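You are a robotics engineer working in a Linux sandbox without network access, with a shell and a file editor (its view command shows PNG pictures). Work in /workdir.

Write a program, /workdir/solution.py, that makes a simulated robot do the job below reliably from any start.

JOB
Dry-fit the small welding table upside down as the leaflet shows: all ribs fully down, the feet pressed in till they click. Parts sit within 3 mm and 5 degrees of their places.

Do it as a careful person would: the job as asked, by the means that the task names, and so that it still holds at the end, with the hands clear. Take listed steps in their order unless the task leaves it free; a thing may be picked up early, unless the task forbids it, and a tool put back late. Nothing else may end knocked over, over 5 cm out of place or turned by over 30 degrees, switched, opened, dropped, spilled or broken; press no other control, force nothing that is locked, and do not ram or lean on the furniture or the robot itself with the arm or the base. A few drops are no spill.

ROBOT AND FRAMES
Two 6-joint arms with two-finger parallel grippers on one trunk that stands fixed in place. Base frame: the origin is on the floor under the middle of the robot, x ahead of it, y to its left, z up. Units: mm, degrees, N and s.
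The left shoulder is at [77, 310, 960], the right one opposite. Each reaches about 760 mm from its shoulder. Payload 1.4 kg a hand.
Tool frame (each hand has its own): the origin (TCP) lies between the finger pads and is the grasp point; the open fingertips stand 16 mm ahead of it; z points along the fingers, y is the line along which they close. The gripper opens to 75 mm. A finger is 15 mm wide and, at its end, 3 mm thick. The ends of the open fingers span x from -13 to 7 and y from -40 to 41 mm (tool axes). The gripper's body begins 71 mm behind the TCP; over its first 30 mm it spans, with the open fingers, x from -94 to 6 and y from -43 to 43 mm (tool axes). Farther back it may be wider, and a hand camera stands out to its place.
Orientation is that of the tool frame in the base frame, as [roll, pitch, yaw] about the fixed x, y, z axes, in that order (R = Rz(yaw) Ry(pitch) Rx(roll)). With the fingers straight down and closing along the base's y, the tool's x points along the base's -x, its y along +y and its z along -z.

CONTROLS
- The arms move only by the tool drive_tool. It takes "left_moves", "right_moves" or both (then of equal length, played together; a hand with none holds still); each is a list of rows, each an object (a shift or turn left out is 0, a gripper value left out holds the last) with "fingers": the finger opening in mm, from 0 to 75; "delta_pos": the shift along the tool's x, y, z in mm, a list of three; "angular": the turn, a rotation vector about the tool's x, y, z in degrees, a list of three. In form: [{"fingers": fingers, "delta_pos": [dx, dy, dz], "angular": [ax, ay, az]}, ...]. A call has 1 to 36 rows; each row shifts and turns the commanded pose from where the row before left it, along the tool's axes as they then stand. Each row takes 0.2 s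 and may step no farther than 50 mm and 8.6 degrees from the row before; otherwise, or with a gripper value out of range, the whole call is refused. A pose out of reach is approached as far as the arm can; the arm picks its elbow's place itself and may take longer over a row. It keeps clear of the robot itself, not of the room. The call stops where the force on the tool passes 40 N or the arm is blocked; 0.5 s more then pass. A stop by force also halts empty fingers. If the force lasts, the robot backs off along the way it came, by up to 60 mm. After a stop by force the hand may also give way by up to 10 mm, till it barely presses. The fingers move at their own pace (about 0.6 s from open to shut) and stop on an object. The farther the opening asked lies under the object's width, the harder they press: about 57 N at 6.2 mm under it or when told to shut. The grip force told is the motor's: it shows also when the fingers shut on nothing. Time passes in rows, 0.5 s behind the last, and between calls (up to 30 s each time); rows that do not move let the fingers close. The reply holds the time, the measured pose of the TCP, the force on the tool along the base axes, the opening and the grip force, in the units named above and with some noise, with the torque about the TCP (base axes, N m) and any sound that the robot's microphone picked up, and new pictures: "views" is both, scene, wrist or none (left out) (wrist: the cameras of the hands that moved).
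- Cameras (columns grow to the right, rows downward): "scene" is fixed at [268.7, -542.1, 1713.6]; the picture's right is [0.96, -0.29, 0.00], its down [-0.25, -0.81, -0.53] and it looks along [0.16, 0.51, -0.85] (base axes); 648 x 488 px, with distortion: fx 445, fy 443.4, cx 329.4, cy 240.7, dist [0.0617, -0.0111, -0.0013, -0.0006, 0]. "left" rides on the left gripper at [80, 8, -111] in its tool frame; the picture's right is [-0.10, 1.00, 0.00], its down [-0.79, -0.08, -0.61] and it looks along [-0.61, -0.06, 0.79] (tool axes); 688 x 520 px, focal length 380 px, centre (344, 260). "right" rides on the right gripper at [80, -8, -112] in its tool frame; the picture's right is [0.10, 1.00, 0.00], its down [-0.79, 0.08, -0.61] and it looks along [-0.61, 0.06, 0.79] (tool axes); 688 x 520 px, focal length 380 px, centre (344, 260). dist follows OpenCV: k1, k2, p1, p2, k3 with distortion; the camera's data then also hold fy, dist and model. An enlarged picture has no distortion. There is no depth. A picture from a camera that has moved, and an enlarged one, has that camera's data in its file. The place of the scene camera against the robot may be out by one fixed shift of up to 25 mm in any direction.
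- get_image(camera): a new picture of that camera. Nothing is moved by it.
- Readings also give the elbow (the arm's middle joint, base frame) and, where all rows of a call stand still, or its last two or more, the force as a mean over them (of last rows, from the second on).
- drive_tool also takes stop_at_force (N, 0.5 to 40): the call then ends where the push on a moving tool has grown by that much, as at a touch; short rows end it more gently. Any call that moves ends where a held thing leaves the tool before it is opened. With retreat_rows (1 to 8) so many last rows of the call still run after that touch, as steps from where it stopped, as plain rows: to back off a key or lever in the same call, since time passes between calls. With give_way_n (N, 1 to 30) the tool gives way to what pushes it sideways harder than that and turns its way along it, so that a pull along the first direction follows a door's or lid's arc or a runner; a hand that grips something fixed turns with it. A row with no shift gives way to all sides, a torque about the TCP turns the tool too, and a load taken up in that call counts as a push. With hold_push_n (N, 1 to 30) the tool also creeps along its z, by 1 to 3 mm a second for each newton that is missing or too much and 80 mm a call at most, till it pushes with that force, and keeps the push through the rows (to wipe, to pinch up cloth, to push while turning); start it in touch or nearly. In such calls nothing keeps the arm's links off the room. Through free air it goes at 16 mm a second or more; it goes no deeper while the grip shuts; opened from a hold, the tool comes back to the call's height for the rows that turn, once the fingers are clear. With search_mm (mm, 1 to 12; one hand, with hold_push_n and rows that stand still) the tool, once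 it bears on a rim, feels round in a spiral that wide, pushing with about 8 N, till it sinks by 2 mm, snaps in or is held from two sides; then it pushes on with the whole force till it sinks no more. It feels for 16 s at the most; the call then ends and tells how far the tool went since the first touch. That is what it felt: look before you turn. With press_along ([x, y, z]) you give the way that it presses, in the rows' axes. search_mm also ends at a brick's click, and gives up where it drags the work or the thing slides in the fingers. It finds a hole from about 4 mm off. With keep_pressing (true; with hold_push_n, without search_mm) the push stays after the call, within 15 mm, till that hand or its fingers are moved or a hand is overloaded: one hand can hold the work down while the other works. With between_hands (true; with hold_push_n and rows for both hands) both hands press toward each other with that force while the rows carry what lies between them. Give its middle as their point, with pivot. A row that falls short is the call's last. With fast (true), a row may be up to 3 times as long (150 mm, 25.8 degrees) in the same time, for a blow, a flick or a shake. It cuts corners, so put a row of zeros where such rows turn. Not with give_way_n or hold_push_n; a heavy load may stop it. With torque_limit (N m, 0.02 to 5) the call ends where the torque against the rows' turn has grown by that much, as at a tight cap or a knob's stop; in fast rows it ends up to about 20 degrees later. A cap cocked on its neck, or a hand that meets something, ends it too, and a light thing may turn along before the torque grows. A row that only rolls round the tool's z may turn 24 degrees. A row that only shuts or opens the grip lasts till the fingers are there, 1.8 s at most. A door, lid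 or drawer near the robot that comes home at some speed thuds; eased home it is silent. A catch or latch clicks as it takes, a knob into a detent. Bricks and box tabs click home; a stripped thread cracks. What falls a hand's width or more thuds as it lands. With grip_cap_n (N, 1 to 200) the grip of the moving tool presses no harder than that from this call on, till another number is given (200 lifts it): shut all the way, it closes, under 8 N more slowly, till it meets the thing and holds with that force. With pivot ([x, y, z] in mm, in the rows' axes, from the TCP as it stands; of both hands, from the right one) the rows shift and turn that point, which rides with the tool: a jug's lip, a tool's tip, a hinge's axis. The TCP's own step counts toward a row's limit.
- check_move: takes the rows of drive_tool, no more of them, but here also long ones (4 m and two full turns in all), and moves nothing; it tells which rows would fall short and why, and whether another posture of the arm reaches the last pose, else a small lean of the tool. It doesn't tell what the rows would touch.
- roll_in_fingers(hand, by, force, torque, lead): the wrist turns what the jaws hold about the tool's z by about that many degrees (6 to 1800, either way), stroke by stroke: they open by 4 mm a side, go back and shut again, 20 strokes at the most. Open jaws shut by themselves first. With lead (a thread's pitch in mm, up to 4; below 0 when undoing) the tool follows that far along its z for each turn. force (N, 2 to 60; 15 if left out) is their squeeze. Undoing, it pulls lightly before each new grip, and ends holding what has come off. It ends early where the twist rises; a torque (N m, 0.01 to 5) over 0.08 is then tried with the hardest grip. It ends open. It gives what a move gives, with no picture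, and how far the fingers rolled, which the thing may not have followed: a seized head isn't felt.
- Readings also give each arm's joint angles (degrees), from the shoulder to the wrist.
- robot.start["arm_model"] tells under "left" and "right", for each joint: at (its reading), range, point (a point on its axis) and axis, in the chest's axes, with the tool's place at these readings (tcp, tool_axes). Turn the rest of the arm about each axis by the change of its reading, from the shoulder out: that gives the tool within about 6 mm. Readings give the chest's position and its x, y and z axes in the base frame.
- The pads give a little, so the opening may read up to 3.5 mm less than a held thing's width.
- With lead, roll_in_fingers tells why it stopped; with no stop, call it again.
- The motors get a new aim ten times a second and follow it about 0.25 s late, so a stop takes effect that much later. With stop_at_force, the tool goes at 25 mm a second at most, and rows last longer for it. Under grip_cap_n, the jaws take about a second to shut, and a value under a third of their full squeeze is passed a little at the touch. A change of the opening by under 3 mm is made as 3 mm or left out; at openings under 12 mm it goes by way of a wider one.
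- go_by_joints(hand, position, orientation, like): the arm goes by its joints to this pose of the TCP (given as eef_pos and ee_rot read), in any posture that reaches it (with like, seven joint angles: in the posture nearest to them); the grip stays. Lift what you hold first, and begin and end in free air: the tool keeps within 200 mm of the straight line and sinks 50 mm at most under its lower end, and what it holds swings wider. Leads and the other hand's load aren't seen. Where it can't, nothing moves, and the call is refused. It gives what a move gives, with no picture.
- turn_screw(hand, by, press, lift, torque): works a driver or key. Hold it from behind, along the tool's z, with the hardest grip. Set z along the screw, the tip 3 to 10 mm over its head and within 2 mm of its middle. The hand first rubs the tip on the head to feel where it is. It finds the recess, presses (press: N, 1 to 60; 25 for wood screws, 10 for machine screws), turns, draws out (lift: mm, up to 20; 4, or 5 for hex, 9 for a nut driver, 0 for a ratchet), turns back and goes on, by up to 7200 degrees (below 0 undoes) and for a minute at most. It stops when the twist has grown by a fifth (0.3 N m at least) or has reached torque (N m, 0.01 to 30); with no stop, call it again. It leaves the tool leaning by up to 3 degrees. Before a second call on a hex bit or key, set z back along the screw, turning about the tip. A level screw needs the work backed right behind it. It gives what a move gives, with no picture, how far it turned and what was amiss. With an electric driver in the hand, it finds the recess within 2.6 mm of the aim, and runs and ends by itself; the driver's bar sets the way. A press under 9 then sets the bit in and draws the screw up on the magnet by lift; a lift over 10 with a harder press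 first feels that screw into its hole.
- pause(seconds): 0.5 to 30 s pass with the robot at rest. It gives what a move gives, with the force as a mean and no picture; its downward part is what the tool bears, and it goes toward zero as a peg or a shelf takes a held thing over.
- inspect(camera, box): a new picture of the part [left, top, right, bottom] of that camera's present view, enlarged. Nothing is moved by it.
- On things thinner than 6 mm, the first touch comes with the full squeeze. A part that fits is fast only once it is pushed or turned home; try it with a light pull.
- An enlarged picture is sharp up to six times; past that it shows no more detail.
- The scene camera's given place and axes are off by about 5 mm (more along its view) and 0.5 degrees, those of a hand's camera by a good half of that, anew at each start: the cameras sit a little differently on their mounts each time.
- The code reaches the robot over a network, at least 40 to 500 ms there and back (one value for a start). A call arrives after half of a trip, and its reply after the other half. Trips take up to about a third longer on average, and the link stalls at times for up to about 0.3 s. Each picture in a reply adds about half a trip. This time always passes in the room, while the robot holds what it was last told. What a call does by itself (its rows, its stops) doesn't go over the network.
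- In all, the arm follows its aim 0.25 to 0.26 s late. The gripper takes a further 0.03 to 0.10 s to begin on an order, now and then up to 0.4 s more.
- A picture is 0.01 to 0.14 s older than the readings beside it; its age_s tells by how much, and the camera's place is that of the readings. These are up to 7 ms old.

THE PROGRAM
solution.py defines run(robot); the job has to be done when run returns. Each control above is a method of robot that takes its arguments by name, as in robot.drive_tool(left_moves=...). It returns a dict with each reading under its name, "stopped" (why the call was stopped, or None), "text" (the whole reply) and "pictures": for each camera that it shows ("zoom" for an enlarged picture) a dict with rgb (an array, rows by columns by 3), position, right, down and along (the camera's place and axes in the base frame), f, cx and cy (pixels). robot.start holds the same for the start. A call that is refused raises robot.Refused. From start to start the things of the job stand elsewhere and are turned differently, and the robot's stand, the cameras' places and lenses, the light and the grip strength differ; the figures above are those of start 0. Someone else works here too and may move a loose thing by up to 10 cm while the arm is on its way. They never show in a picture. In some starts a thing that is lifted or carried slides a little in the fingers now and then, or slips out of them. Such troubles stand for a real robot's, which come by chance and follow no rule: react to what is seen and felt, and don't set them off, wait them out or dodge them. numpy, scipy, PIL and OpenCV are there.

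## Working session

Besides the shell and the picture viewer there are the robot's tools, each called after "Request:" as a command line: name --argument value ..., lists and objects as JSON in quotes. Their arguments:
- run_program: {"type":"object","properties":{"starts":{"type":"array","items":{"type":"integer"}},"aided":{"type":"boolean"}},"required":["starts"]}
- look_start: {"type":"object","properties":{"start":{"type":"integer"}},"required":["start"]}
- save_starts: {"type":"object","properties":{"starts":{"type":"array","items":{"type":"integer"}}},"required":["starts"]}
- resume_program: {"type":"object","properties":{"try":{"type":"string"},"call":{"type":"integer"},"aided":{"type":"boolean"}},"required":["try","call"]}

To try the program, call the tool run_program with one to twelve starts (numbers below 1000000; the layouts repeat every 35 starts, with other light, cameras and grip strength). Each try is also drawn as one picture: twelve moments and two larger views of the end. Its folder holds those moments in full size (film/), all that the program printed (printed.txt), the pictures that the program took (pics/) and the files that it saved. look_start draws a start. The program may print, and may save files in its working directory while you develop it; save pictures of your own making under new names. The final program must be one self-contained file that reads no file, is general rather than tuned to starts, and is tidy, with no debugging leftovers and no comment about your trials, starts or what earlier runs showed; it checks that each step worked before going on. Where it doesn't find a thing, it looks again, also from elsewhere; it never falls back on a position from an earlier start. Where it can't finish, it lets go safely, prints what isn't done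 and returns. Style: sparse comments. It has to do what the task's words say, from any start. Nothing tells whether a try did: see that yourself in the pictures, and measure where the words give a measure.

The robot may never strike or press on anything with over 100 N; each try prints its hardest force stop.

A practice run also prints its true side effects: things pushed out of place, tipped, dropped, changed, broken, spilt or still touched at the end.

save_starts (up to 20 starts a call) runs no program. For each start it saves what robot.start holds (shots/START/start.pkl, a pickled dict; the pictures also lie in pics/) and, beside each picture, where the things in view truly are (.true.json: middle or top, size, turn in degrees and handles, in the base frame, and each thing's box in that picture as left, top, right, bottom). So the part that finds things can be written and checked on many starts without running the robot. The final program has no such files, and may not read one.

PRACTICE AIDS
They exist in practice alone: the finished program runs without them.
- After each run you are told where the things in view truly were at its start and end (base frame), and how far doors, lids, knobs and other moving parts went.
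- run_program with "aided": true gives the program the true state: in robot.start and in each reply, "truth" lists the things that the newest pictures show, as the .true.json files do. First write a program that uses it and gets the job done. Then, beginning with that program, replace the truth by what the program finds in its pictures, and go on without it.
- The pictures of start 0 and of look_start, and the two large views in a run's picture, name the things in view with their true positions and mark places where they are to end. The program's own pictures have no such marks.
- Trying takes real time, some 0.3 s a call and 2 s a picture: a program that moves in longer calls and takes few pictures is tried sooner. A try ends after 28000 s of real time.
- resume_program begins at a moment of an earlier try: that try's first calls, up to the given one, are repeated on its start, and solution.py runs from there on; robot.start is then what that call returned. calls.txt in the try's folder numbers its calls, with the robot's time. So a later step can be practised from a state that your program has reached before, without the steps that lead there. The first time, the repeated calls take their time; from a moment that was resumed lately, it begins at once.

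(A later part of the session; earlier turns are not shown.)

```bash
cd /workdir && for f in runs/04[0-9]_*/log.txt runs/05*/log.txt; do awk -v f=$(dirname ${f#runs/}) '/ HOP /{k=$4; h=$5; lean=$0; sub(/.*\] \[/,"",lean); hop=$1; info=$4" "$5" "$11" "$12" "$15; n=0; z=""} / seen /{n++; z=z" "$6} / check .* True|does not go in/{if(n>1 && k!="foot") print f,hop,info,"z:"z, (/does not/?"FAIL":""); n=0}' $f; done | tail -60; cat runs/04[0-9]_*/log.txt runs/05*/log.txt | grep -c "HOP leg .* True"
```

```text
042_start111 289 long left [393.9 -20.4 -20.0] z: 17.6 17.5 20.0 33.6 FAIL
042_start111 431 long left [393.3 -20.6 -10.0] z: 19.3 18.6 29.3 33.3 FAIL
042_start111 522 long left [393.8 -20.4 -30.0] z: 20.0 30.3 30.7 32.0 FAIL
042_start111 608 long left [394.0 -20.4 -20.0] z: 18.7 23.4 30.3 30.1 FAIL
042_start111 696 long left [394.3 -20.5 -30.0] z: 18.1 18.1 43.2 40.2 FAIL
042_start111 850 long left [393.8 -20.5 -10.0] z: 18.9 18.7 18.5 23.5 FAIL
042_start111 977 long left [394.0 -20.1 -30.0] z: 19.2 29.9 29.9 30.0 FAIL
042_start111 1066 long left [394.2 -20.5 -40.0] z: 30.5 30.9 30.8 31.3 FAIL
042_start111 1152 long left [393.9 -20.1 -10.0] z: 17.6 17.1 28.7 28.7 FAIL
042_start111 1243 long left [394.3 -20.2 -40.0] z: 16.8 18.5 39.9 43.1 FAIL
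042_start111 1381 long right [393.6 -20.3 0.0] z: 18.7 17.8 18.1 22.1 FAIL
042_start111 1486 long right [392.8 -19.8 15.0] z: 17.2 17.5 18.4 18.0 FAIL
042_start111 1584 long right [393.2 -19.9 -20.0] z: 17.4 18.0 18.7 17.7 FAIL
042_start96 107 long right [489.6 -58.2 -30.0] z: 5.8 0.8 
043_start111 167 long left [485.2 -6.3 -30.0] z: 5.6 0.8 
043_start93 183 long left [368.0 25.7 -10.0] z: 11.1 10.9 10.5 10.5 FAIL
043_start93 259 long left [367.7 25.9 -20.0] z: 10.9 10.9 10.8 10.9 FAIL
043_start93 337 long left [368.0 25.8 -10.0] z: 6.6 7.7 7.8 7.1 FAIL
043_start93 433 long left [367.5 33.0 -20.0] z: 10.9 9.2 9.6 9.7 FAIL
043_start93 517 long left [368.4 40.0 -20.0] z: 9.1 10.7 6.7 10.6 FAIL
043_start93 691 long left [366.7 48.7 -10.0] z: 8.9 10.6 8.0 10.6 FAIL
043_start93 812 long left [366.7 52.3 0.0] z: 10.5 10.5 10.8 10.9 FAIL
043_start93 887 long left [366.5 52.7 -30.0] z: 10.7 10.8 10.5 10.6 FAIL
043_start94 143 long left [402.9 -75.4 -30.0] z: 5.8 0.2 
043_start98 715 leg left [316.8 98.2 -50.0] z: 45.9 2.0 
043_start99 164 long left [520.3 1.1 -30.0] z: 5.6 5.3 5.0 4.9 FAIL
043_start99 255 long left [520.3 1.0 -30.0] z: 5.2 4.9 5.5 5.5 FAIL
043_start99 344 long left [520.4 1.3 -40.0] z: 5.8 5.2 4.3 5.9 FAIL
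043_start99 426 long left [519.8 1.3 -40.0] z: 4.9 4.4 -0.7 
043_start99 567 long left [555.4 6.0 -40.0] z: 13.1 13.4 14.5 9.4 FAIL
043_start99 659 long left [554.9 6.5 -40.0] z: 13.6 12.7 14.2 13.7 FAIL
043_start99 745 long left [553.4 12.3 -40.0] z: 13.5 12.8 11.8 13.0 FAIL
043_start99 831 long left [550.7 10.3 -40.0] z: 12.4 11.8 11.6 12.2 FAIL
043_start99 917 long left [550.9 10.9 -30.0] z: 12.8 12.7 13.1 14.0 FAIL
043_start99 1003 long left [551.0 12.3 -40.0] z: 12.8 13.5 12.8 12.9 FAIL
043_start99 1089 long left [549.9 14.4 -40.0] z: 12.9 12.6 13.9 15.0 FAIL
043_start99 1251 long left [550.6 13.3 -30.0] z: 13.8 13.3 12.5 12.6 FAIL
046_start115 50 long left [432.8 41.3 -20.0] z: 4.7 2.1 
046_start117 258 cross right [525.1 -62.2 -30.0] z: 23.6 0.0 
046_start118 215 cross right [421.1 148.9 -40.0] z: 24.1 23.6 -0.2 
046_start118 318 cross right [386.2 205.3 -40.0] z: 25.1 0.2 
046_start120 155 cross right [396.4 -48.7 -20.0] z: 22.3 -0.4 
051_start238 306 cross right [522.0 -81.8 -30.0] z: 24.0 0.5 
051_start238 340 cross right [472.8 110.8 -40.0] z: 25.0 24.5 0.0 
051_start239 205 long right [386.1 -14.6 -10.0] z: -0.2 0.0 
051_start239 302 cross right [486.0 -138.4 -20.0] z: 24.0 -0.0 
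051_start239 344 cross right [482.0 -102.6 -20.0] z: 24.4 0.2 
051_start239 382 cross right [458.8 94.4 -40.0] z: 24.6 0.4 
051_start240 71 long left [565.6 31.9 -40.0] z: 6.2 1.0 
053_start243 236 cross right [330.6 -39.4 -20.0] z: 39.1 2.3 
053_start246 430 leg left [531.4 9.9 -40.0] z: 15.5 16.8 17.3 10.8 FAIL
056_start136 813 leg right [216.1 103.1 -20.0] z: 23.0 24.0 27.7 29.8 FAIL
057_start264 524 leg right [481.6 -124.5 -40.0] z: 11.6 10.3 16.8 16.3 FAIL
057_start264 772 leg right [449.2 -58.2 -50.0] z: 48.3 44.0 43.9 -3.9 
057_start264 1032 leg left [227.5 -135.3 -5.0] z: 19.4 22.2 36.4 25.5 FAIL
057_start273 181 cross right [506.0 -16.4 -30.0] z: 24.3 24.5 0.7 
057_start273 256 cross right [531.2 -114.6 -30.0] z: 24.3 0.5 
057_start273 293 cross right [522.4 -79.5 -30.0] z: 24.7 24.2 24.4 24.1 FAIL
057_start273 493 leg left [534.1 145.7 -30.0] z: 59.8 64.5 63.5 63.4 FAIL
057_start273 639 leg right [461.5 -114.2 -20.0] z: 43.3 -0.5 
473
```

```bash
cd /workdir && awk '$1>=493 && $1<=580' runs/057_start273/log.txt | grep -E "held|poised|landed|seen" | cut -c1-128 | sed -E 's/\] \[[0-9. ]+\] #/] #/' | head -30;  awk '$1>=430 && $1<=530' runs/053_start246/log.txt | grep -E "held|seen" | cut -c1-128 | sed -E 's/\] \[[0-9. ]+\] #/] #/' | head -8; grep -n "held " src/shapes.py; python - <<'E'
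import cv2,numpy as np,re
def first(d,lo):
    for l in open(f'runs/{d}/log.txt'):
        w=l.split()
        if w[0].isdigit() and int(w[0])>lo and w[2:4]==['held','leg']: return [f'runs/{d}/ov/%03d.jpg'%int(k) for k in re.findall(r'#(\d+)',l)]
rows=[np.hstack([cv2.imread(f)[:400] for f in first(d,lo)]) for d,lo in (('057_start264',524),('057_start273',493),('053_start246',430))]
cv2.imwrite('/tmp/m.png',np.vstack(rows))
E
```

```text
505 1247 held leg 0.83 71.00 [-0.8 0.2 0.5 -0.4 0.8 1.6] #167 #168
505 1247 held leg 0.80 78.69 [-1.1 0.1 -4.1 -0.3 0.7 1.9] #167 #168
509 1261 poised [5.5 -3.5 59.3 -3.6 -4.0 -0.1]
511 1261 held leg 0.85 71.56 [-0.1 0.1 0.4 0.0 -0.0 0.4] #169 #170
511 1261 held leg 0.85 71.56 [-0.1 0.1 0.5 0.0 0.0 0.5] #169 #170
515 1275 poised [7.0 -6.3 61.1 -4.0 -4.4 -0.2]
516 1277 landed [8.2 -6.9 61.0 -4.2 -4.9 -0.3]
520 1284 held leg 0.78 77.78 [-0.5 0.0 -0.8 0.0 -0.1 0.1] #171 #172
520 1284 held leg 0.84 68.54 [-0.7 0.1 4.1 0.0 -0.2 0.3] #171 #172
520 1284 seen [7.1 -3.4 59.8 -1.4 -2.0 0.4]
525 1298 poised [7.9 -2.6 60.1 -3.4 -4.5 0.2]
527 1298 held leg 0.86 72.37 [0.4 -0.1 -0.1 0.1 0.3 -0.1] #173 #174
527 1298 held leg 0.81 70.97 [0.7 -0.2 1.4 0.1 0.4 -0.2] #173 #174
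531 1312 poised [10.5 -3.3 60.2 -3.6 -4.7 0.3]
532 1314 landed [10.4 -4.9 60.2 -3.6 -5.0 0.1]
536 1321 held leg 0.75 78.95 [-0.5 0.1 -0.8 -0.1 -0.1 0.1] #175 #176
536 1321 held leg 0.85 67.29 [-0.5 0.0 5.9 0.0 0.0 0.0] #175 #176
536 1321 seen [7.1 1.1 64.5 -0.2 -1.6 0.1]
540 1328 held leg 0.78 68.90 [0.4 0.1 -1.2 -0.1 -0.2 0.1] #177 #178
540 1328 held leg 0.79 67.90 [0.6 0.1 -1.3 -0.1 -0.0 0.2] #177 #178
544 1342 poised [9.7 -4.0 64.6 -3.7 -5.0 -0.1]
546 1342 held leg 0.77 68.05 [-0.1 0.1 0.1 -0.1 0.1 -0.1] #179 #180
546 1342 held leg 0.78 80.07 [0.0 0.1 -6.5 -0.1 0.3 0.0] #179 #180
550 1356 poised [11.5 -4.3 64.9 -3.8 -5.2 0.1]
551 1358 landed [12.5 -4.5 64.8 -3.9 -5.6 0.0]
555 1365 held leg 0.80 70.29 [0.2 0.0 -0.6 0.0 0.3 0.2] #181 #182
555 1365 held leg 0.81 72.04 [0.4 0.0 -4.9 0.1 0.5 0.3] #181 #182
555 1365 seen [11.9 -3.6 63.5 -1.4 -2.4 0.3]
560 1380 poised [8.3 -4.8 64.2 -3.9 -4.8 -0.3]
562 1380 held leg 0.81 69.59 [-0.3 0.0 0.5 -0.0 -0.2 -0.2] #183 #184
443 1223 held leg 0.82 70.44 [1.0 0.2 0.0 -0.5 -4.8 1.1] #144 #145
443 1223 held leg 0.88 70.79 [1.1 0.1 -2.3 -0.4 -5.0 1.3] #144 #145
449 1237 held leg 0.86 72.04 [-0.1 0.2 -0.7 -0.1 -0.2 0.5] #146 #147
449 1237 held leg 0.90 69.72 [-0.2 0.3 -3.0 -0.1 -0.3 0.6] #146 #147
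465 1278 held leg 0.80 48.39 [-0.3 -0.1 -0.0 0.3 -0.2 0.5] #148 #149
465 1278 held leg 0.87 48.38 [0.4 0.1 0.3 -0.1 0.9 0.5] #148 #149
465 1278 seen [1.8 -0.2 15.5 -0.5 -0.1 0.1]
471 1294 held leg 0.80 70.30 [0.1 0.1 0.2 -0.1 0.0 0.3] #150 #151
98:          'leg': leg_shape(), 'foot': foot_shape(), 'held foot': foot_outline(),
```

```bash
cd /workdir && cat conf.json && cat build.sh && wc -l src/*.py && cat src/job.py
```

```text
{"most":8,"exp":"/workdir/src/exp_mix.py","modes":"ABCD"}
#!/bin/bash
# ./build.sh dev | final
cd /workdir/src; F="kin.py shapes.py fit.py model.py find.py space.py scene.py plan.py arm.py job.py"
if [ "$1" = final ]; then cat $F | grep -vE '^\s*(note|checkpoint)\(' > ../solution.py
else (echo "import os; os.environ['OPENBLAS_NUM_THREADS']='1'"; cat $F tail.py) > ../solution.py; fi
cd ..; python -m py_compile solution.py && wc -l solution.py
   299 src/arm.py
    34 src/exp.py
    28 src/exp_drag.py
    34 src/exp_drop.py
    31 src/exp_end.py
    43 src/exp_enter.py
    20 src/exp_flip.py
    13 src/exp_flip2.py
    20 src/exp_mix.py
    11 src/exp_old.py
    30 src/exp_slip.py
    20 src/exp_zoom.py
   210 src/find.py
   265 src/fit.py
   649 src/job.py
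   134 src/kin.py
    91 src/model.py
   397 src/plan.py
   250 src/scene.py
   102 src/shapes.py
   135 src/space.py
   112 src/tail.py
  2928 total


NAMES = {'long': 'long rib', 'cross': 'cross rib', 'leg': 'leg', 'foot': 'foot'}
SURVEY = [(330, 130, -35, 12), (400, 200, -100, 10), (190, 60, -10, 0), (300, -20, 35, 12), (430, 250, 0, 28),
          (450, 480, -60, 15), (320, 330, 0, 15), (300, 300, 75, 5), (200, 520, -10, 10), (150, 330, 0, 0)]


def level(T):
    return frame(T[:3, 3], (0, 0, yaw_of(T)))


class Job:
    def __init__(self, robot):
        self.robot, self.scene = robot, Scene()
        self.arms = [Arm(robot, hand) for hand in ('left', 'right')]
        self.arms[0].partner, self.arms[1].partner = self.arms[::-1]
        self.busy, self.placed_at, self.setbacks, self.hitch = None, np.eye(4), 0, 'parts were lost'

    # Moving about

    @staticmethod
    def parking(arm):
        return down((360, arm.side * 390, 1000) if arm.held else (270, arm.side * 430, 1005), 0, 10)

    def reach(self, arm, T, fingers=None, settle=False):
        """Takes the tool to a pose if there is a free way."""
        held = arm.held and (arm.held.shape, arm.held.T)
        space = Space(self.scene.parts(), arm.partner.balls())
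        height = 55 if held and arm.held.kind == 'foot' else 135
        for _ in range(2):
            way = route(arm, space, arm.joints_for(T), max(arm.gap, fingers or 0), held, self.scene.inland, height)
            note('go', arm.hand, way and len(way[0]), way and way[1].min())
            if not way or arm.travel(*way, fingers, settle):
                return bool(way)
            if arm.bumped:
                break
        raise Trouble('the arm was stopped on its way')

    def park(self, arm):
        """The other arm may have to go first."""
        for each in (arm, arm.partner, arm):
            if self.reach(each, self.parking(each), None if each.held else 0) and each is arm:
                return
        arm.line(arm.tool.T @ BACK if not arm.held else shifted(arm.tool.T, APPROACH * UP))
        raise Trouble('no free way')

    def go(self, arm, T, fingers=None, settle=False):
        if not self.reach(arm, T, fingers, settle):
            self.park(arm.partner)
            if not self.reach(arm, T, fingers, settle):
                raise Trouble('no free way')

    def make_room(self, arm, poses):
        """Parks the other arm if it is at work, or near any of these tool poses."""
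        other, poses = arm.partner, np.array(poses)
        balls = arm_balls(arm, arm.aim(poses), poses, 50, arm.held and (arm.held.shape, arm.held.T))
        if other is self.busy or Space([], other.balls()).clearance(*balls, 0).min() < 25:
            self.park(other)
        self.busy = arm

    def watch(self, holder, pose, elsewhere=False):
        """Has the other arm look from the side at the place that a held part is going to."""
        arm = holder.partner
        centre, view = self.scene.plate.T[:3, 3], arm.sample
        poses = np.array([down(centre + rotm((0, 0, bearing)) @ (away, 0, up), bearing + 180 + aside, lean)
                          for bearing in arm.side * np.arange(70, 151, 16) for away in (260, 310) for up in (190, 240)
                          for aside in (-30, 0, 30) for lean in (0, 15, 30)])
        poses = np.vstack([poses[arm.room(arm.aim(poses)) > 8], arm.tool.T[None]])
        free = np.ones(len(poses), bool)
        for T in (holder.tool.T, pose @ inv(holder.held.T)):
            space = Space(self.scene.parts(), arm_balls(holder, holder.aim(T), T, 50, (holder.held.shape, holder.held.T)))
            free &= space.around(arm, arm.aim(poses), poses, 0) > 30
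        cameras = poses @ arm.mount
        points = [apply(pose, hull_balls(holder.held.shape)[::4, :3]) + z * UP for z in (0, 70)]
        points = np.vstack(points + [apply(self.scene.plate.T, SHAPES['plate'].pieces[::8, :3])])
        seen = view.shows(view.pixels(apply(np.linalg.inv(cameras), points)), 12).mean(1)
        ray = pose[:3, 3] - cameras[:, :3, 3]
        side_on = np.abs(ray @ holder.tool.T[:3, 1]) / np.linalg.norm(ray, axis=1)
        score = np.where(free, 3 * seen + side_on - np.linalg.norm(ray, axis=1) / 600, -9)
        score[-1] += 0.25
        score -= elsewhere * (np.linalg.norm(ray - ray[-1], axis=1) < 110)
        for i in np.argsort(-score)[:4]:
            note('watch', score[i], seen[i], side_on[i], poses[i, :3, 3])
            if i == len(poses) - 1 or free[i] and self.reach(arm, poses[i], 0, settle=True):
                break

    # Seeing

    @staticmethod
    def outlook(arm, x, y, yaw, lean):
        """A tool pose high over the bench that has the camera as near above a place as the arm can bring it."""
        T = down((0, 0, 980), yaw, lean)
        T[:2, 3] = (x, y) - apply(T, arm.mount[:3, 3])[:2]
        while arm.room(arm.aim(T)) < 4:
            T[:2, 3] += 0.02 * (arm.base[:2] + (200, 0) - T[:2, 3])
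        return T

    def tour(self, arm, shift=0):
        """Pictures of one arm's side of the bench, the first of them with open fingers."""
        arm.grip(75)
        shots = [(arm.picture(), arm.tool.reading, arm.gap)]
        for x, y, yaw, lean in SURVEY:
            arm.swing(self.outlook(arm, x + shift, arm.side * (y + shift), arm.side * (yaw - shift / 2), lean), 0)
            shots.append((arm.picture(), arm.tool.reading, arm.gap))
        arm.swing(self.parking(arm))
        return shots

    def circle(self, centre):
        """Has the nearer arm look at one spot from several sides."""
        arm, views = self.arms[int(centre[1] < 0)], []
        poses = np.array([down((0, 0, 0), yaw, lean) for yaw in range(-150, 151, 15) for lean in (-10, 0, 10, 20, 30)])
        rays = (poses @ arm.mount)[:, :3, :3] @ (0, -0.28, 0.96)
        poses = shifted(poses, centre - 290 * rays - (poses @ arm.mount)[:, :3, 3])
        self.park(arm.partner)
        q = arm.aim(poses)
        apart = np.where((arm.room(q) > 5) & (Space(self.scene.parts()).around(arm, q, poses, 0) > 25), 2 - rays[:, 2], 0)
        chosen = []
        while len(chosen) < 6 and apart.max() > 0.08:
            chosen.append(apart.argmax())
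            apart = np.minimum(apart, np.linalg.norm(rays - rays[chosen[-1]], axis=1))
        for i in sorted(chosen):
            if self.reach(arm, poses[i], 0, settle=True):
                views.append(arm.view((arm.picture(), arm.tool.reading, arm.gap)))
        self.busy = arm
        if not views:
            raise Trouble('a part is out of sight')
        self.scene.learn_from(views, self.scene.plate)
        self.scene.review(views)
        return views

    def survey(self, shift):
        views = []
        for arm in self.arms:
            arm.swing(self.parking(arm))
        for arm in self.arms:
            shots = self.tour(arm, shift)
            shut = {**shots[1][0], 'rgb': np.median([s[0]['rgb'] for s in shots[1:6]], 0).astype(np.uint8)}
            arm.mount = true_mount(arm.mount, [(shut, 0), (shots[0][0], 75)])
            views += [arm.view(shot) for shot in shots]
            arm.sample = views[-1]
        if not self.scene.calibrate(views):
            raise Trouble('the plate was not found')
        self.scene.furnish(views)
        for kind in KINDS:
            self.scene.gather(views, kind)
        self.scene.add_racks()
        for arm in self.arms:
            arm.expect(arm.tool, *arm.tool.reading)

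    def look_again(self, shift):
        """Finds the plate anew and, with both hands free, the loose parts too."""
        scene, free = self.scene, [arm for arm in self.arms if not arm.held]
        for arm in self.arms:
            self.park(arm)
        views = [arm.view(shot) for arm in free for shot in self.tour(arm, shift)]
        if not scene.find_plate(views):
            raise Trouble('the plate was not found')
        for arm in free:
            arm.expect(arm.tool, *arm.tool.reading)
        if len(free) == 2:
            scene.review(views)
            for part in list(scene.lost):
                scene.seek(views, part, part.T)
            for kind in KINDS:
                scene.gather(views, kind)
            scene.add_racks()

    def search(self, part):
        """Looks for a lost part from close by: where it last was, and on later searches round that place."""
        scene, n = self.scene, part.searches
        near = shifted(part.T, rotm((0, 0, 137 * n)) @ (-100 * (n > 0), 0, 0))
        part.searches += 1
        xy = apply(near, part.shape.hull.mean(0))[:2]
        below = [p.world[2, 3] for p in scene.fitted if p.kind == 'leg' and np.linalg.norm(p.middle[:2] - xy) < 25]
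        views = self.circle(np.r_[xy, max(below, default=BENCH + 20)])
        if scene.seek(views, part, near):
            scene.review(views)
        elif n % 3 == 1:
            raise Trouble('a part was not found')

    def check_end(self, leg):
        """Looks into a standing leg from above; one that shows its closed end has to be turned over."""
        scene, leg.checked = self.scene, True
        views = self.circle(leg.world[:3, 3])
        for part in list(scene.lost):
            scene.seek(views, part, leg.world)
        note('OPEN', len(views), leg.world[:3, 3], openness(views, leg.world, scene.parts()))
        if openness(views, leg.world, scene.parts()) < -0.15:
            scene.unfit(leg)
            leg.T = leg.T @ END_OVER_END

    def spot(self, arm, part):
        """Finds a loose part anew from close by."""
        T = part.T
        for rest, _ in KINDS[part.kind].rests:
            if abs(rest[2, 3] - T[2, 3]) < 3.5 and rest[2, :3] @ T[2, :3] > 0.995:
                T = shifted(T, (rest[2, 3] - T[2, 3]) * UP)
        doubt = partial(KINDS[part.kind].doubt, T, lengthwise=0)
        part.expect(T, doubt(0.4) + spread(2, 2, 2, 0, 0, 0) if self.scene.on_plate(part) else doubt(2))
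        sets = fit([arm.view()], [part], [part], self.scene.parts())
        share, count = agreement(sets)
        note('spot', part.kind, share, count, agreement(sets, least=0.65)[0], twist(inv(T) @ part.T), sets)
        if share < 0.6 or count < 8 or agreement(sets, least=0.65)[0] < 0.2:
            part.T = T
            raise Lost(part)

    def sight_plate(self, arm, view, doubt=0.5):
        """Fits the hand and the plate, with all that is on it, to each other."""
        scene, plate = self.scene, self.scene.plate
        before, reading = plate.T, arm.tool.reading
        for shift in (doubt, 4 * doubt + 2):
            plate.expect(before, spread(shift, shift, 0.01, 0.002, 0.002, shift / 3))
            arm.expect(arm.tool, *reading)
            sets = fit([view], [plate] + scene.fitted, [arm.tool, plate], self.screens())
            share, count = agreement(sets)
            note('plate', share, count, surprise(arm.tool), twist(inv(arm.tool.T0) @ arm.tool.T), twist(inv(before) @ plate.T)[[0, 1, 5]], sets)
            if share > 0.62 and count > 20 and surprise(arm.tool) < 60:
                arm.learn(arm.tool)
                return True
        plate.T = before
        arm.expect(arm.tool, *reading)
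        return False

    def screens(self):
        return self.scene.parts() + [a.held for a in self.arms if a.held]

    def sight_held(self, arm, views):
        """Finds how the held part lies in the fingers; it may have slid."""
        part = arm.held
        T, cov = part.T, part.post + pivoting(inv(part.T), spread(0.6, 0.2, 0.6, 0.3, 0.6, 0.2))
        lengthwise = 20 if KINDS[part.kind].rib and len(views) > 1 else 0
        slide = pivoting(inv(T), spread(6, 0.3, 6, 0.5, 7, 0.5)) + spread(lengthwise, 0, 0, 0, 0, 0)
        outline, tries = Part(part.kind, np.eye(4), None, part, SHAPES.get('held ' + part.kind)), []
        for slid in (0, 1):
            part.expect(T, cov + slid * slide)
            sets = fit(views, [outline], [part], self.scene.parts() + [outline])
            share, count = agreement(sets)
            note('held', part.kind, share, count, twist(inv(T) @ part.T), np.sqrt(np.diag(part.post)), sets)
            tries.append((share * (count > 4) - 0.07 * slid, part.T, part.post))
            if share > 0.93 and count > 4:
                break
        share, *found = max(tries, key=lambda t: t[0])
        part.expect(*(found if share > 0.6 else (T, cov)))
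        return share > 0.6

    def sight(self, arm, pressed=False):
        """Finds the hand and what it holds against the plate, with the other hand's camera too."""
        scene, other = self.scene, arm.partner
        views = [arm.view(), other.view()]
        views[1].cover(*arm_balls(arm, arm.q, arm.tool.T, arm.gap))
        aside = self.sight_plate(other, views[1])
        if pressed:
            arm.tool.expect(arm.tool.T, arm.tool.cov + spread(2, 2, 2, 0.5, 0.5, 0.5))
            fit(views[:1], [scene.plate] + scene.fitted, [arm.tool], self.screens())
            note('pressed', twist(inv(arm.tool.T0) @ arm.tool.T))
        elif not self.sight_plate(arm, views[0]) and not aside:
            return False
        return self.sight_held(arm, views[:1 + aside])

    # Sliding the plate

    def grip_plate(self, arm, grasp, gap):
        """Sets the fingertips into two holes and pinches the web between them."""
        plate, tips = self.scene.plate, (1, 0, 13)
        for _ in range(4):
            arm.hold_still(shifted(plate.T @ grasp, 9 * UP), tips)
            self.sight_plate(arm, arm.view())
            T = plate.T @ grasp
            arm.hold_still(shifted(T, 7 * UP), tips, 0.6)
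            arm.line(T, step=2, settle=True)
            note('in holes', twist(inv(plate.T) @ arm.tool.T @ inv(grasp)))
            if (apply(arm.tool.T, tips) - apply(T, tips))[2] > 1.3:
                arm.bear(np.array([T] * 17), tips, circling(17, 2) - 2 * UP, 0, 0.8)
                note('circled', twist(inv(plate.T) @ arm.tool.T @ inv(grasp)))
            arm.bear(np.array([T] * 3), tips, -2 * UP)
            arm.grip(20)
            note('web', arm.gap, twist(inv(plate.T) @ arm.tool.T @ inv(grasp)))
            if gap - 16 < arm.gap < gap - 2:
                return
            arm.grip(gap - 3)
            arm.line(shifted(T, 15 * UP), step=3)
            arm.grip(gap)
        arm.line(shifted(T, 40 * UP))
< truncated lines 315-370 >
...op.source, part.checked and part.T[2, 2] > 0.95
        self.make_room(arm, [hop.tool] + ([] if hop.final or hop.target is None else [hop.target @ hop.grasp]))
        self.go(arm, hop.tool @ BACK, hop.opening, settle=True)
        self.spot(arm, part)
        hop.source = level(part.T) if way.rib and part.T[2, 2] > 0.975 and abs(part.T[2, 0]) < 0.05 else part.T
        on_plate = self.scene.on_plate(part)
        self.take(hop)
        self.scene.loose.remove(part)
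        if on_plate:
            arm.ease_up(max(way.lift, way.hover))
        else:
            arm.line(shifted(hop.tool, way.lift * UP), step=5)

    def drag(self, arm, part, touch, shift):
        """Presses the fingertips on a lying rib and draws it along; it is then looked for anew."""
        tips, force = (1, 0, 16), -12 * UP
        self.make_room(arm, [part.T @ touch, shifted(part.T @ touch, shift)])
        self.go(arm, shifted(part.T @ touch, 30 * UP), 24, settle=True)
        self.spot(arm, part)
        T = part.T @ touch
        arm.hold_still(shifted(T, 8 * UP), tips, 2)
        arm.line(T, step=2)
        arm.bear(np.array([T] * 4), tips, np.outer(np.linspace(0.25, 1, 4), force))
        for share in np.r_[np.linspace(0, 1, 4 + int(np.linalg.norm(shift) / 7))[1:], 1, 1]:
            pose = shifted(T, share * shift)
            if not arm.bear(np.array([pose] * 2), tips, force):
                break
            force[:2] = np.clip(force + 0.2 * (apply(pose, tips) - apply(arm.tool.T, tips)), -7, 7)[:2]
        part.T = shifted(part.T, (apply(arm.tool.T, tips) - apply(T, tips)) * (1, 1, 0))
        note('dragged', shift, apply(arm.tool.T, tips) - apply(T, tips), force)
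        self.scene.lose(part)
        arm.line(shifted(pose, 30 * UP), step=4)

    def stand_up(self, arm):
        """Sets the held part down upright, if need be by way of the other hand."""
        part, way = arm.held, KINDS[arm.held.kind]
        self.sight_held(arm, [arm.view()])
        station = station_for(self.scene, arm, way, inv(part.T))
        if station is None and self.hand_over(arm):
            arm = arm.partner
            station = station_for(self.scene, arm, way, inv(part.T))
        if station is None:
            self.lay_down(arm)
        else:
            self.set_down(arm, station)

    def hand_over(self, giver):
        """Passes a part to the other hand, which takes it by its top."""
        taker, part, way = giver.partner, giver.held, KINDS[giver.held.kind]
        self.park(taker)
        pose, grasp = meeting(self.scene, giver, way, inv(part.T), giver.gap + 1) or (None, None)
        if pose is None or not self.reach(giver, pose @ inv(part.T), settle=True):
            return False
        self.sight_held(giver, [giver.view()])
        if not self.reach(taker, part.world @ grasp @ BACK, way.opening, settle=True):
            return False
        offered = Part(part.kind, part.world, pivoting(frame(part.shape.hull.mean(0)), spread(3, 3, 3, 1, 1, 1)))
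        sets = fit([taker.view()], [offered], [offered])
        note('offered', agreement(sets), twist(inv(part.world) @ offered.T), sets)
        try:
            self.take(Hop(0, taker, part, offered.T if agreement(sets)[0] > 0.55 else part.world, grasp))
        except Lost:
            if giver.held:
                return False
            raise
        giver.held, giver.load = None, 0.0
        giver.grip(opening_for(giver.gap))
        giver.line(giver.tool.T @ BACK)
        self.park(giver)
        self.sight_held(taker, [taker.view()])
        return True

    def lay_down(self, arm):
        """Puts the held part on the bare bench, any way up."""
        for T in lay_bys(self.scene, arm):
            if self.reach(arm, shifted(T, 30 * UP)):
                arm.line(T, step=4, settle=True)
                self.scene.lose(arm.let_go())
                arm.grip(min(round(arm.gap) + 20, 75))
                arm.line(shifted(T, 50 * UP))
                return
        raise Trouble('there is no room to set a part down')

    def release(self, arm, pose):
        T, part = pose @ inv(arm.held.T), arm.let_go()
        part.T = pose
        arm.line(T, settle=True)
        note('letting go', twist(inv(T) @ arm.tool.T))
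        arm.grip(KINDS[part.kind].opening)
        arm.line(T @ BACK, step=6, settle=True)
        return part

    def set_down(self, arm, pose):
        seat = Seat(arm, Node(np.eye(4)), pose)
        self.go(arm, seat.tool(25), settle=True)
        self.sight_held(arm, [arm.view()])
        seat.land()
        self.scene.loose.append(self.release(arm, level(arm.held.world)))

    def insert(self, arm, place):
        part, scene, way = arm.held, self.scene, KINDS[arm.held.kind]
        seat, arm.clicked = Seat(arm, scene.plate, place), False
        under = [p for p in scene.fitted if np.linalg.norm(p.T[:2, 3] - place[:2, 3]) < 5]
        self.make_room(arm, [seat.tool(0), seat.tool(way.hover + 20)])
        above = seat.tool(way.hover + 20)
        self.go(arm, above if arm.room(arm.joints_for(above)) > 6 else seat.tool(way.hover - 2), settle=True)
        for attempt in range(4):
            if attempt % 2 == 0:
                self.watch(arm, seat.pose(0), attempt > 0)
                part.post = part.post + spread(1, 0, 1, 0, 0.5, 0) * attempt
                if not self.sight(arm):
                    raise Trouble('the part or the plate is out of sight')
                if under:
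                    self.check(arm, under)
            seat.poise(1.5)
            self.sight(arm)
            seat.poise(0.8)
            seat.enter()
            seat.lower(5 if part.kind == 'foot' else 2.5)
            self.sight(arm, pressed=True)
            note('seen', seat.offset())
            if seat.offset()[2] < way.home and not seat.astray():
                break
            seat.back_out()
        else:
            for leg in under:
                leg.checked = False
            raise Snag('a part does not go in')
        part.latched = part.kind == 'foot' and arm.press(seat.tool(0), seat.tip)
        self.release(arm, seat.pose(0))
        part.T, part.parent = place, scene.plate
        scene.fitted.append(part)
        self.check(arm, [p for p in scene.fitted if p.kind == part.kind and not p.latched], part)

    def press_home(self, foot):
        """Presses on a foot with shut fingers."""
        foot.presses += 1
        leans, tips = np.array([0, 12, 24, 36, 48]), (1, 0, 16)
        touches = spin(2, np.arange(0, 360, 15))[:, None] @ np.array([tips_down(lean, 0) for lean in leans])
        poses, space = stages(foot.world @ touches, 30), Space(self.scene.parts([foot]))
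        cost = np.array([grasp_cost(arm, poses, space, 0) + (leans / 25) ** 2 for arm in self.arms])
        a, *best = np.unravel_index(cost.argmin(), cost.shape)
        arm, touch = self.arms[a], touches[tuple(best)]
        self.make_room(arm, [foot.world @ touch])
        self.go(arm, shifted(foot.world @ touch, 30 * UP), 0, settle=True)
        if not self.sight_plate(arm, arm.view()):
            raise Trouble('the plate is out of sight')
        T, arm.clicked = foot.world @ touch, False
        arm.hold_still(shifted(T, 8 * UP), tips)
        arm.line(T, step=2)
        foot.latched = arm.press(T, tips)
        arm.line(shifted(T, 30 * UP), step=4)

    def check(self, arm, parts, newest=None):
        """Looks whether these parts sit in their places on the plate."""
        views = [arm.view(), arm.partner.view()]
        views[1].cover(*arm.balls())
        views = [view for view in views if self.sight_plate(view.arm, view)]
        if not views:
            raise Trouble('the plate is out of sight')
        sets = [Edges(view, self.scene.fitted, self.screens()) for view in views]
        for edges in sets:
            edges.search(6, 4)
        for part in parts:
            share, count = agreement(sets, [part])
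            note(' sits', part.kind, share, count) if newest is None else 0
            if part is newest or share < 0.65 and count > 15:
                self.check_seat(part, views)

    def check_seat(self, part, views):
        """A part that is not in its place counts as loose again."""
        scene, place, shares = self.scene, part.T, []
        for rise, tilt, lean in ((0.3, 0.2, 0.5), (2, 0.6, 5)):
            part.expect(place, spread(0.4, 0.4, rise, tilt, tilt, 0.4) + leaning(lean) * (part.kind == 'long'))
            seen = fit(views, [part], [part], self.screens())
            off, (share, count) = twist(inv(place) @ part.T), agreement(seen)
            note('check', part.kind, rise == 2, share, count, off, seen)
            shares.append(share)
        near = np.abs(off[:3]).max() < 2.4 and np.abs(off[3:]).max() < 3.5
        if count < 8 or max(shares) > 0.6 and (near or shares[0] > shares[1] - 0.08):
            part.T = place
            return
        scene.unfit(part)
        raise Snag('a part is not fully down') if share > 0.6 else Trouble('a part has left its place')

    # The job

    def open_places(self):
        """The places that are still empty, in the leaflet's order and within each step from far to near."""
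        plate = self.scene.plate.T if self.scene.plate else np.eye(4)
        return [(kind, place) for kind, slots in STEPS
                for place in sorted((KINDS[kind].places[i] for i in slots), key=lambda T: -(plate @ T)[0, 3])
                if self.scene.empty(place)]

    def unlatched(self, most=np.inf):
        """The feet that sit in their legs but have not clicked, after fewer presses than that."""
        return [p for p in self.scene.fitted if p.kind == 'foot' and not p.latched and p.presses < most]

    def bring_plate(self):
        """Slides the plate to where all its places are in reach, with any leg or foot in its way set aside first."""
        scene = self.scene
        plan = plan_slide(scene, self.arms)
        for part in in_the_way(scene, plan[-1]) if plan else ():
            swept = apply(between(scene.plate.T, plan[-1], (0.5, 1)), scene.plate.shape.pieces[:, :3])
            hop = hop_aside(scene, self.arms, part, swept.reshape(-1, 3), 42)
            if hop is None:
                raise Trouble('a part is in the way')
            note('ASIDE', part.kind, hop.source[:3, 3], hop.target[:3, 3])
            self.pick(hop)
            self.set_down(hop.arm, hop.target)
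        if plan:
            self.slide(*plan)
        self.placed_at = scene.plate.T

    def advance(self):
        scene = self.scene
        checkpoint(self)
        for arm in self.arms:
            if arm.held:
                return self.stand_up(arm)
        for foot in self.unlatched(3):
            return self.press_home(foot)
        for part in scene.lost:
            if part.searches < 2:
                return self.search(part)
        for part in scene.parts():
            if part.kind == 'leg' and part.T[2, 2] > 0.95 and not part.checked:
                return self.check_end(part)
        if not scene.fitted and len(scene.loose + scene.lost) < 18 and self.setbacks < 2:
            raise Trouble('a part was not found')
        if not scene.fitted and np.linalg.norm(scene.plate.T - self.placed_at) > 8:
            return self.bring_plate()
        kind, place = self.open_places()[0]
        hop = self.choose(kind, scene.plate.T @ place)
        if hop is None:
            for part in scene.lost:
                if part.kind == kind and part.searches < 12:
                    return self.search(part)
            raise Trouble('a part or its place is out of reach')
        hop.part.hops += 1
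        if isinstance(hop, Drag):
            return self.drag(*hop)
        note('HOP', kind, hop.arm.hand, hop.final, hop.cost, hop.source[:3, 3], hop.target is not None and hop.target[:3, 3], twist(hop.grasp @ FLIP)[[0, 4]], hop.width, hop.skew[[1, 3, 5]])
        turned = inv(scene.plate.T) @ hop.target if hop.final else None
        try:
            self.pick(hop)
            if hop.final:
                self.insert(hop.arm, turned)
            elif hop.target is None:
                self.stand_up(hop.arm)
            else:
                self.set_down(hop.arm, hop.target)
        except Trouble as trouble:
            if not isinstance(trouble, Lost):
                KINDS[kind].avoid(hop.grasp)
            raise

    def choose(self, kind, goal):
        """The next hop. Parts that have fallen over or lie on the plate go first, as they may be in the way."""
        scene, arms, rng = self.scene, self.arms, np.random.default_rng(self.setbacks)
        parts = [p for p in scene.loose if p.kind == kind and p.hops < 12]
        for group in [[p] for p in parts if scene.on_plate(p) or p.T[2, 2] < 0.95] + [parts] * bool(parts):
            points = np.array([goal[:3, 3]] + [p.middle for p in group])
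            rescues = [partial(way, scene, arms, part, rng) for way in (rescue_hop, freeing_drag) for part in group]
            for plan in [partial(next_hop, scene, arms, group, goal)] + rescues:
                hop = plan() or clearing_hop(scene, arms, plan, points)
                if hop:
                    return hop

    def assemble(self):
        doubtful = False
        while (self.open_places() or self.unlatched(3)) and self.setbacks < 20:
            try:
                shift = (0, -25, 25)[self.setbacks % 3]
                if self.scene.plate is None:
                    self.survey(shift)
                elif doubtful:
                    self.look_again(shift)
                doubtful = False
                self.advance()
            except Lost as lost:
                note('TROUBLE', 'Lost', lost.args[0].kind, traceback.extract_tb(lost.__traceback__)[2].name)
                self.scene.lose(*lost.args)
                self.setbacks += 1
            except (Trouble, ValueError, IndexError) as trouble:
                note('TROUBLE', repr(trouble), traceback.extract_tb(trouble.__traceback__)[2:][:1], '' if isinstance(trouble, Trouble) else 'CRASH' + traceback.format_exc())
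                note(self.setbacks > CONF.get('most', 6) and 1 / 0)
                self.setbacks, doubtful, self.hitch = self.setbacks + 1, not isinstance(trouble, Snag), trouble

    def finish(self):
        """Empties the hands, takes them clear and tells what is not done."""
        for arm in self.arms * 2 if self.scene.plate else ():
            with suppress(Trouble):
                if arm.held:
                    self.stand_up(arm)
                self.park(arm)
        left = Counter(kind for kind, _ in self.open_places())
        if left:
            print('Not fitted:', ', '.join(f'{count} x {NAMES[kind]}' for kind, count in left.items()), f'({self.hitch})')
        if self.unlatched():
            print('Feet that have not clicked:', len(self.unlatched()))
        elif not left:
            print('The table is dry-fitted.')


def run(robot):
    job = Job(robot)
    try:
        job.assemble()
    finally:
        job.finish()
```

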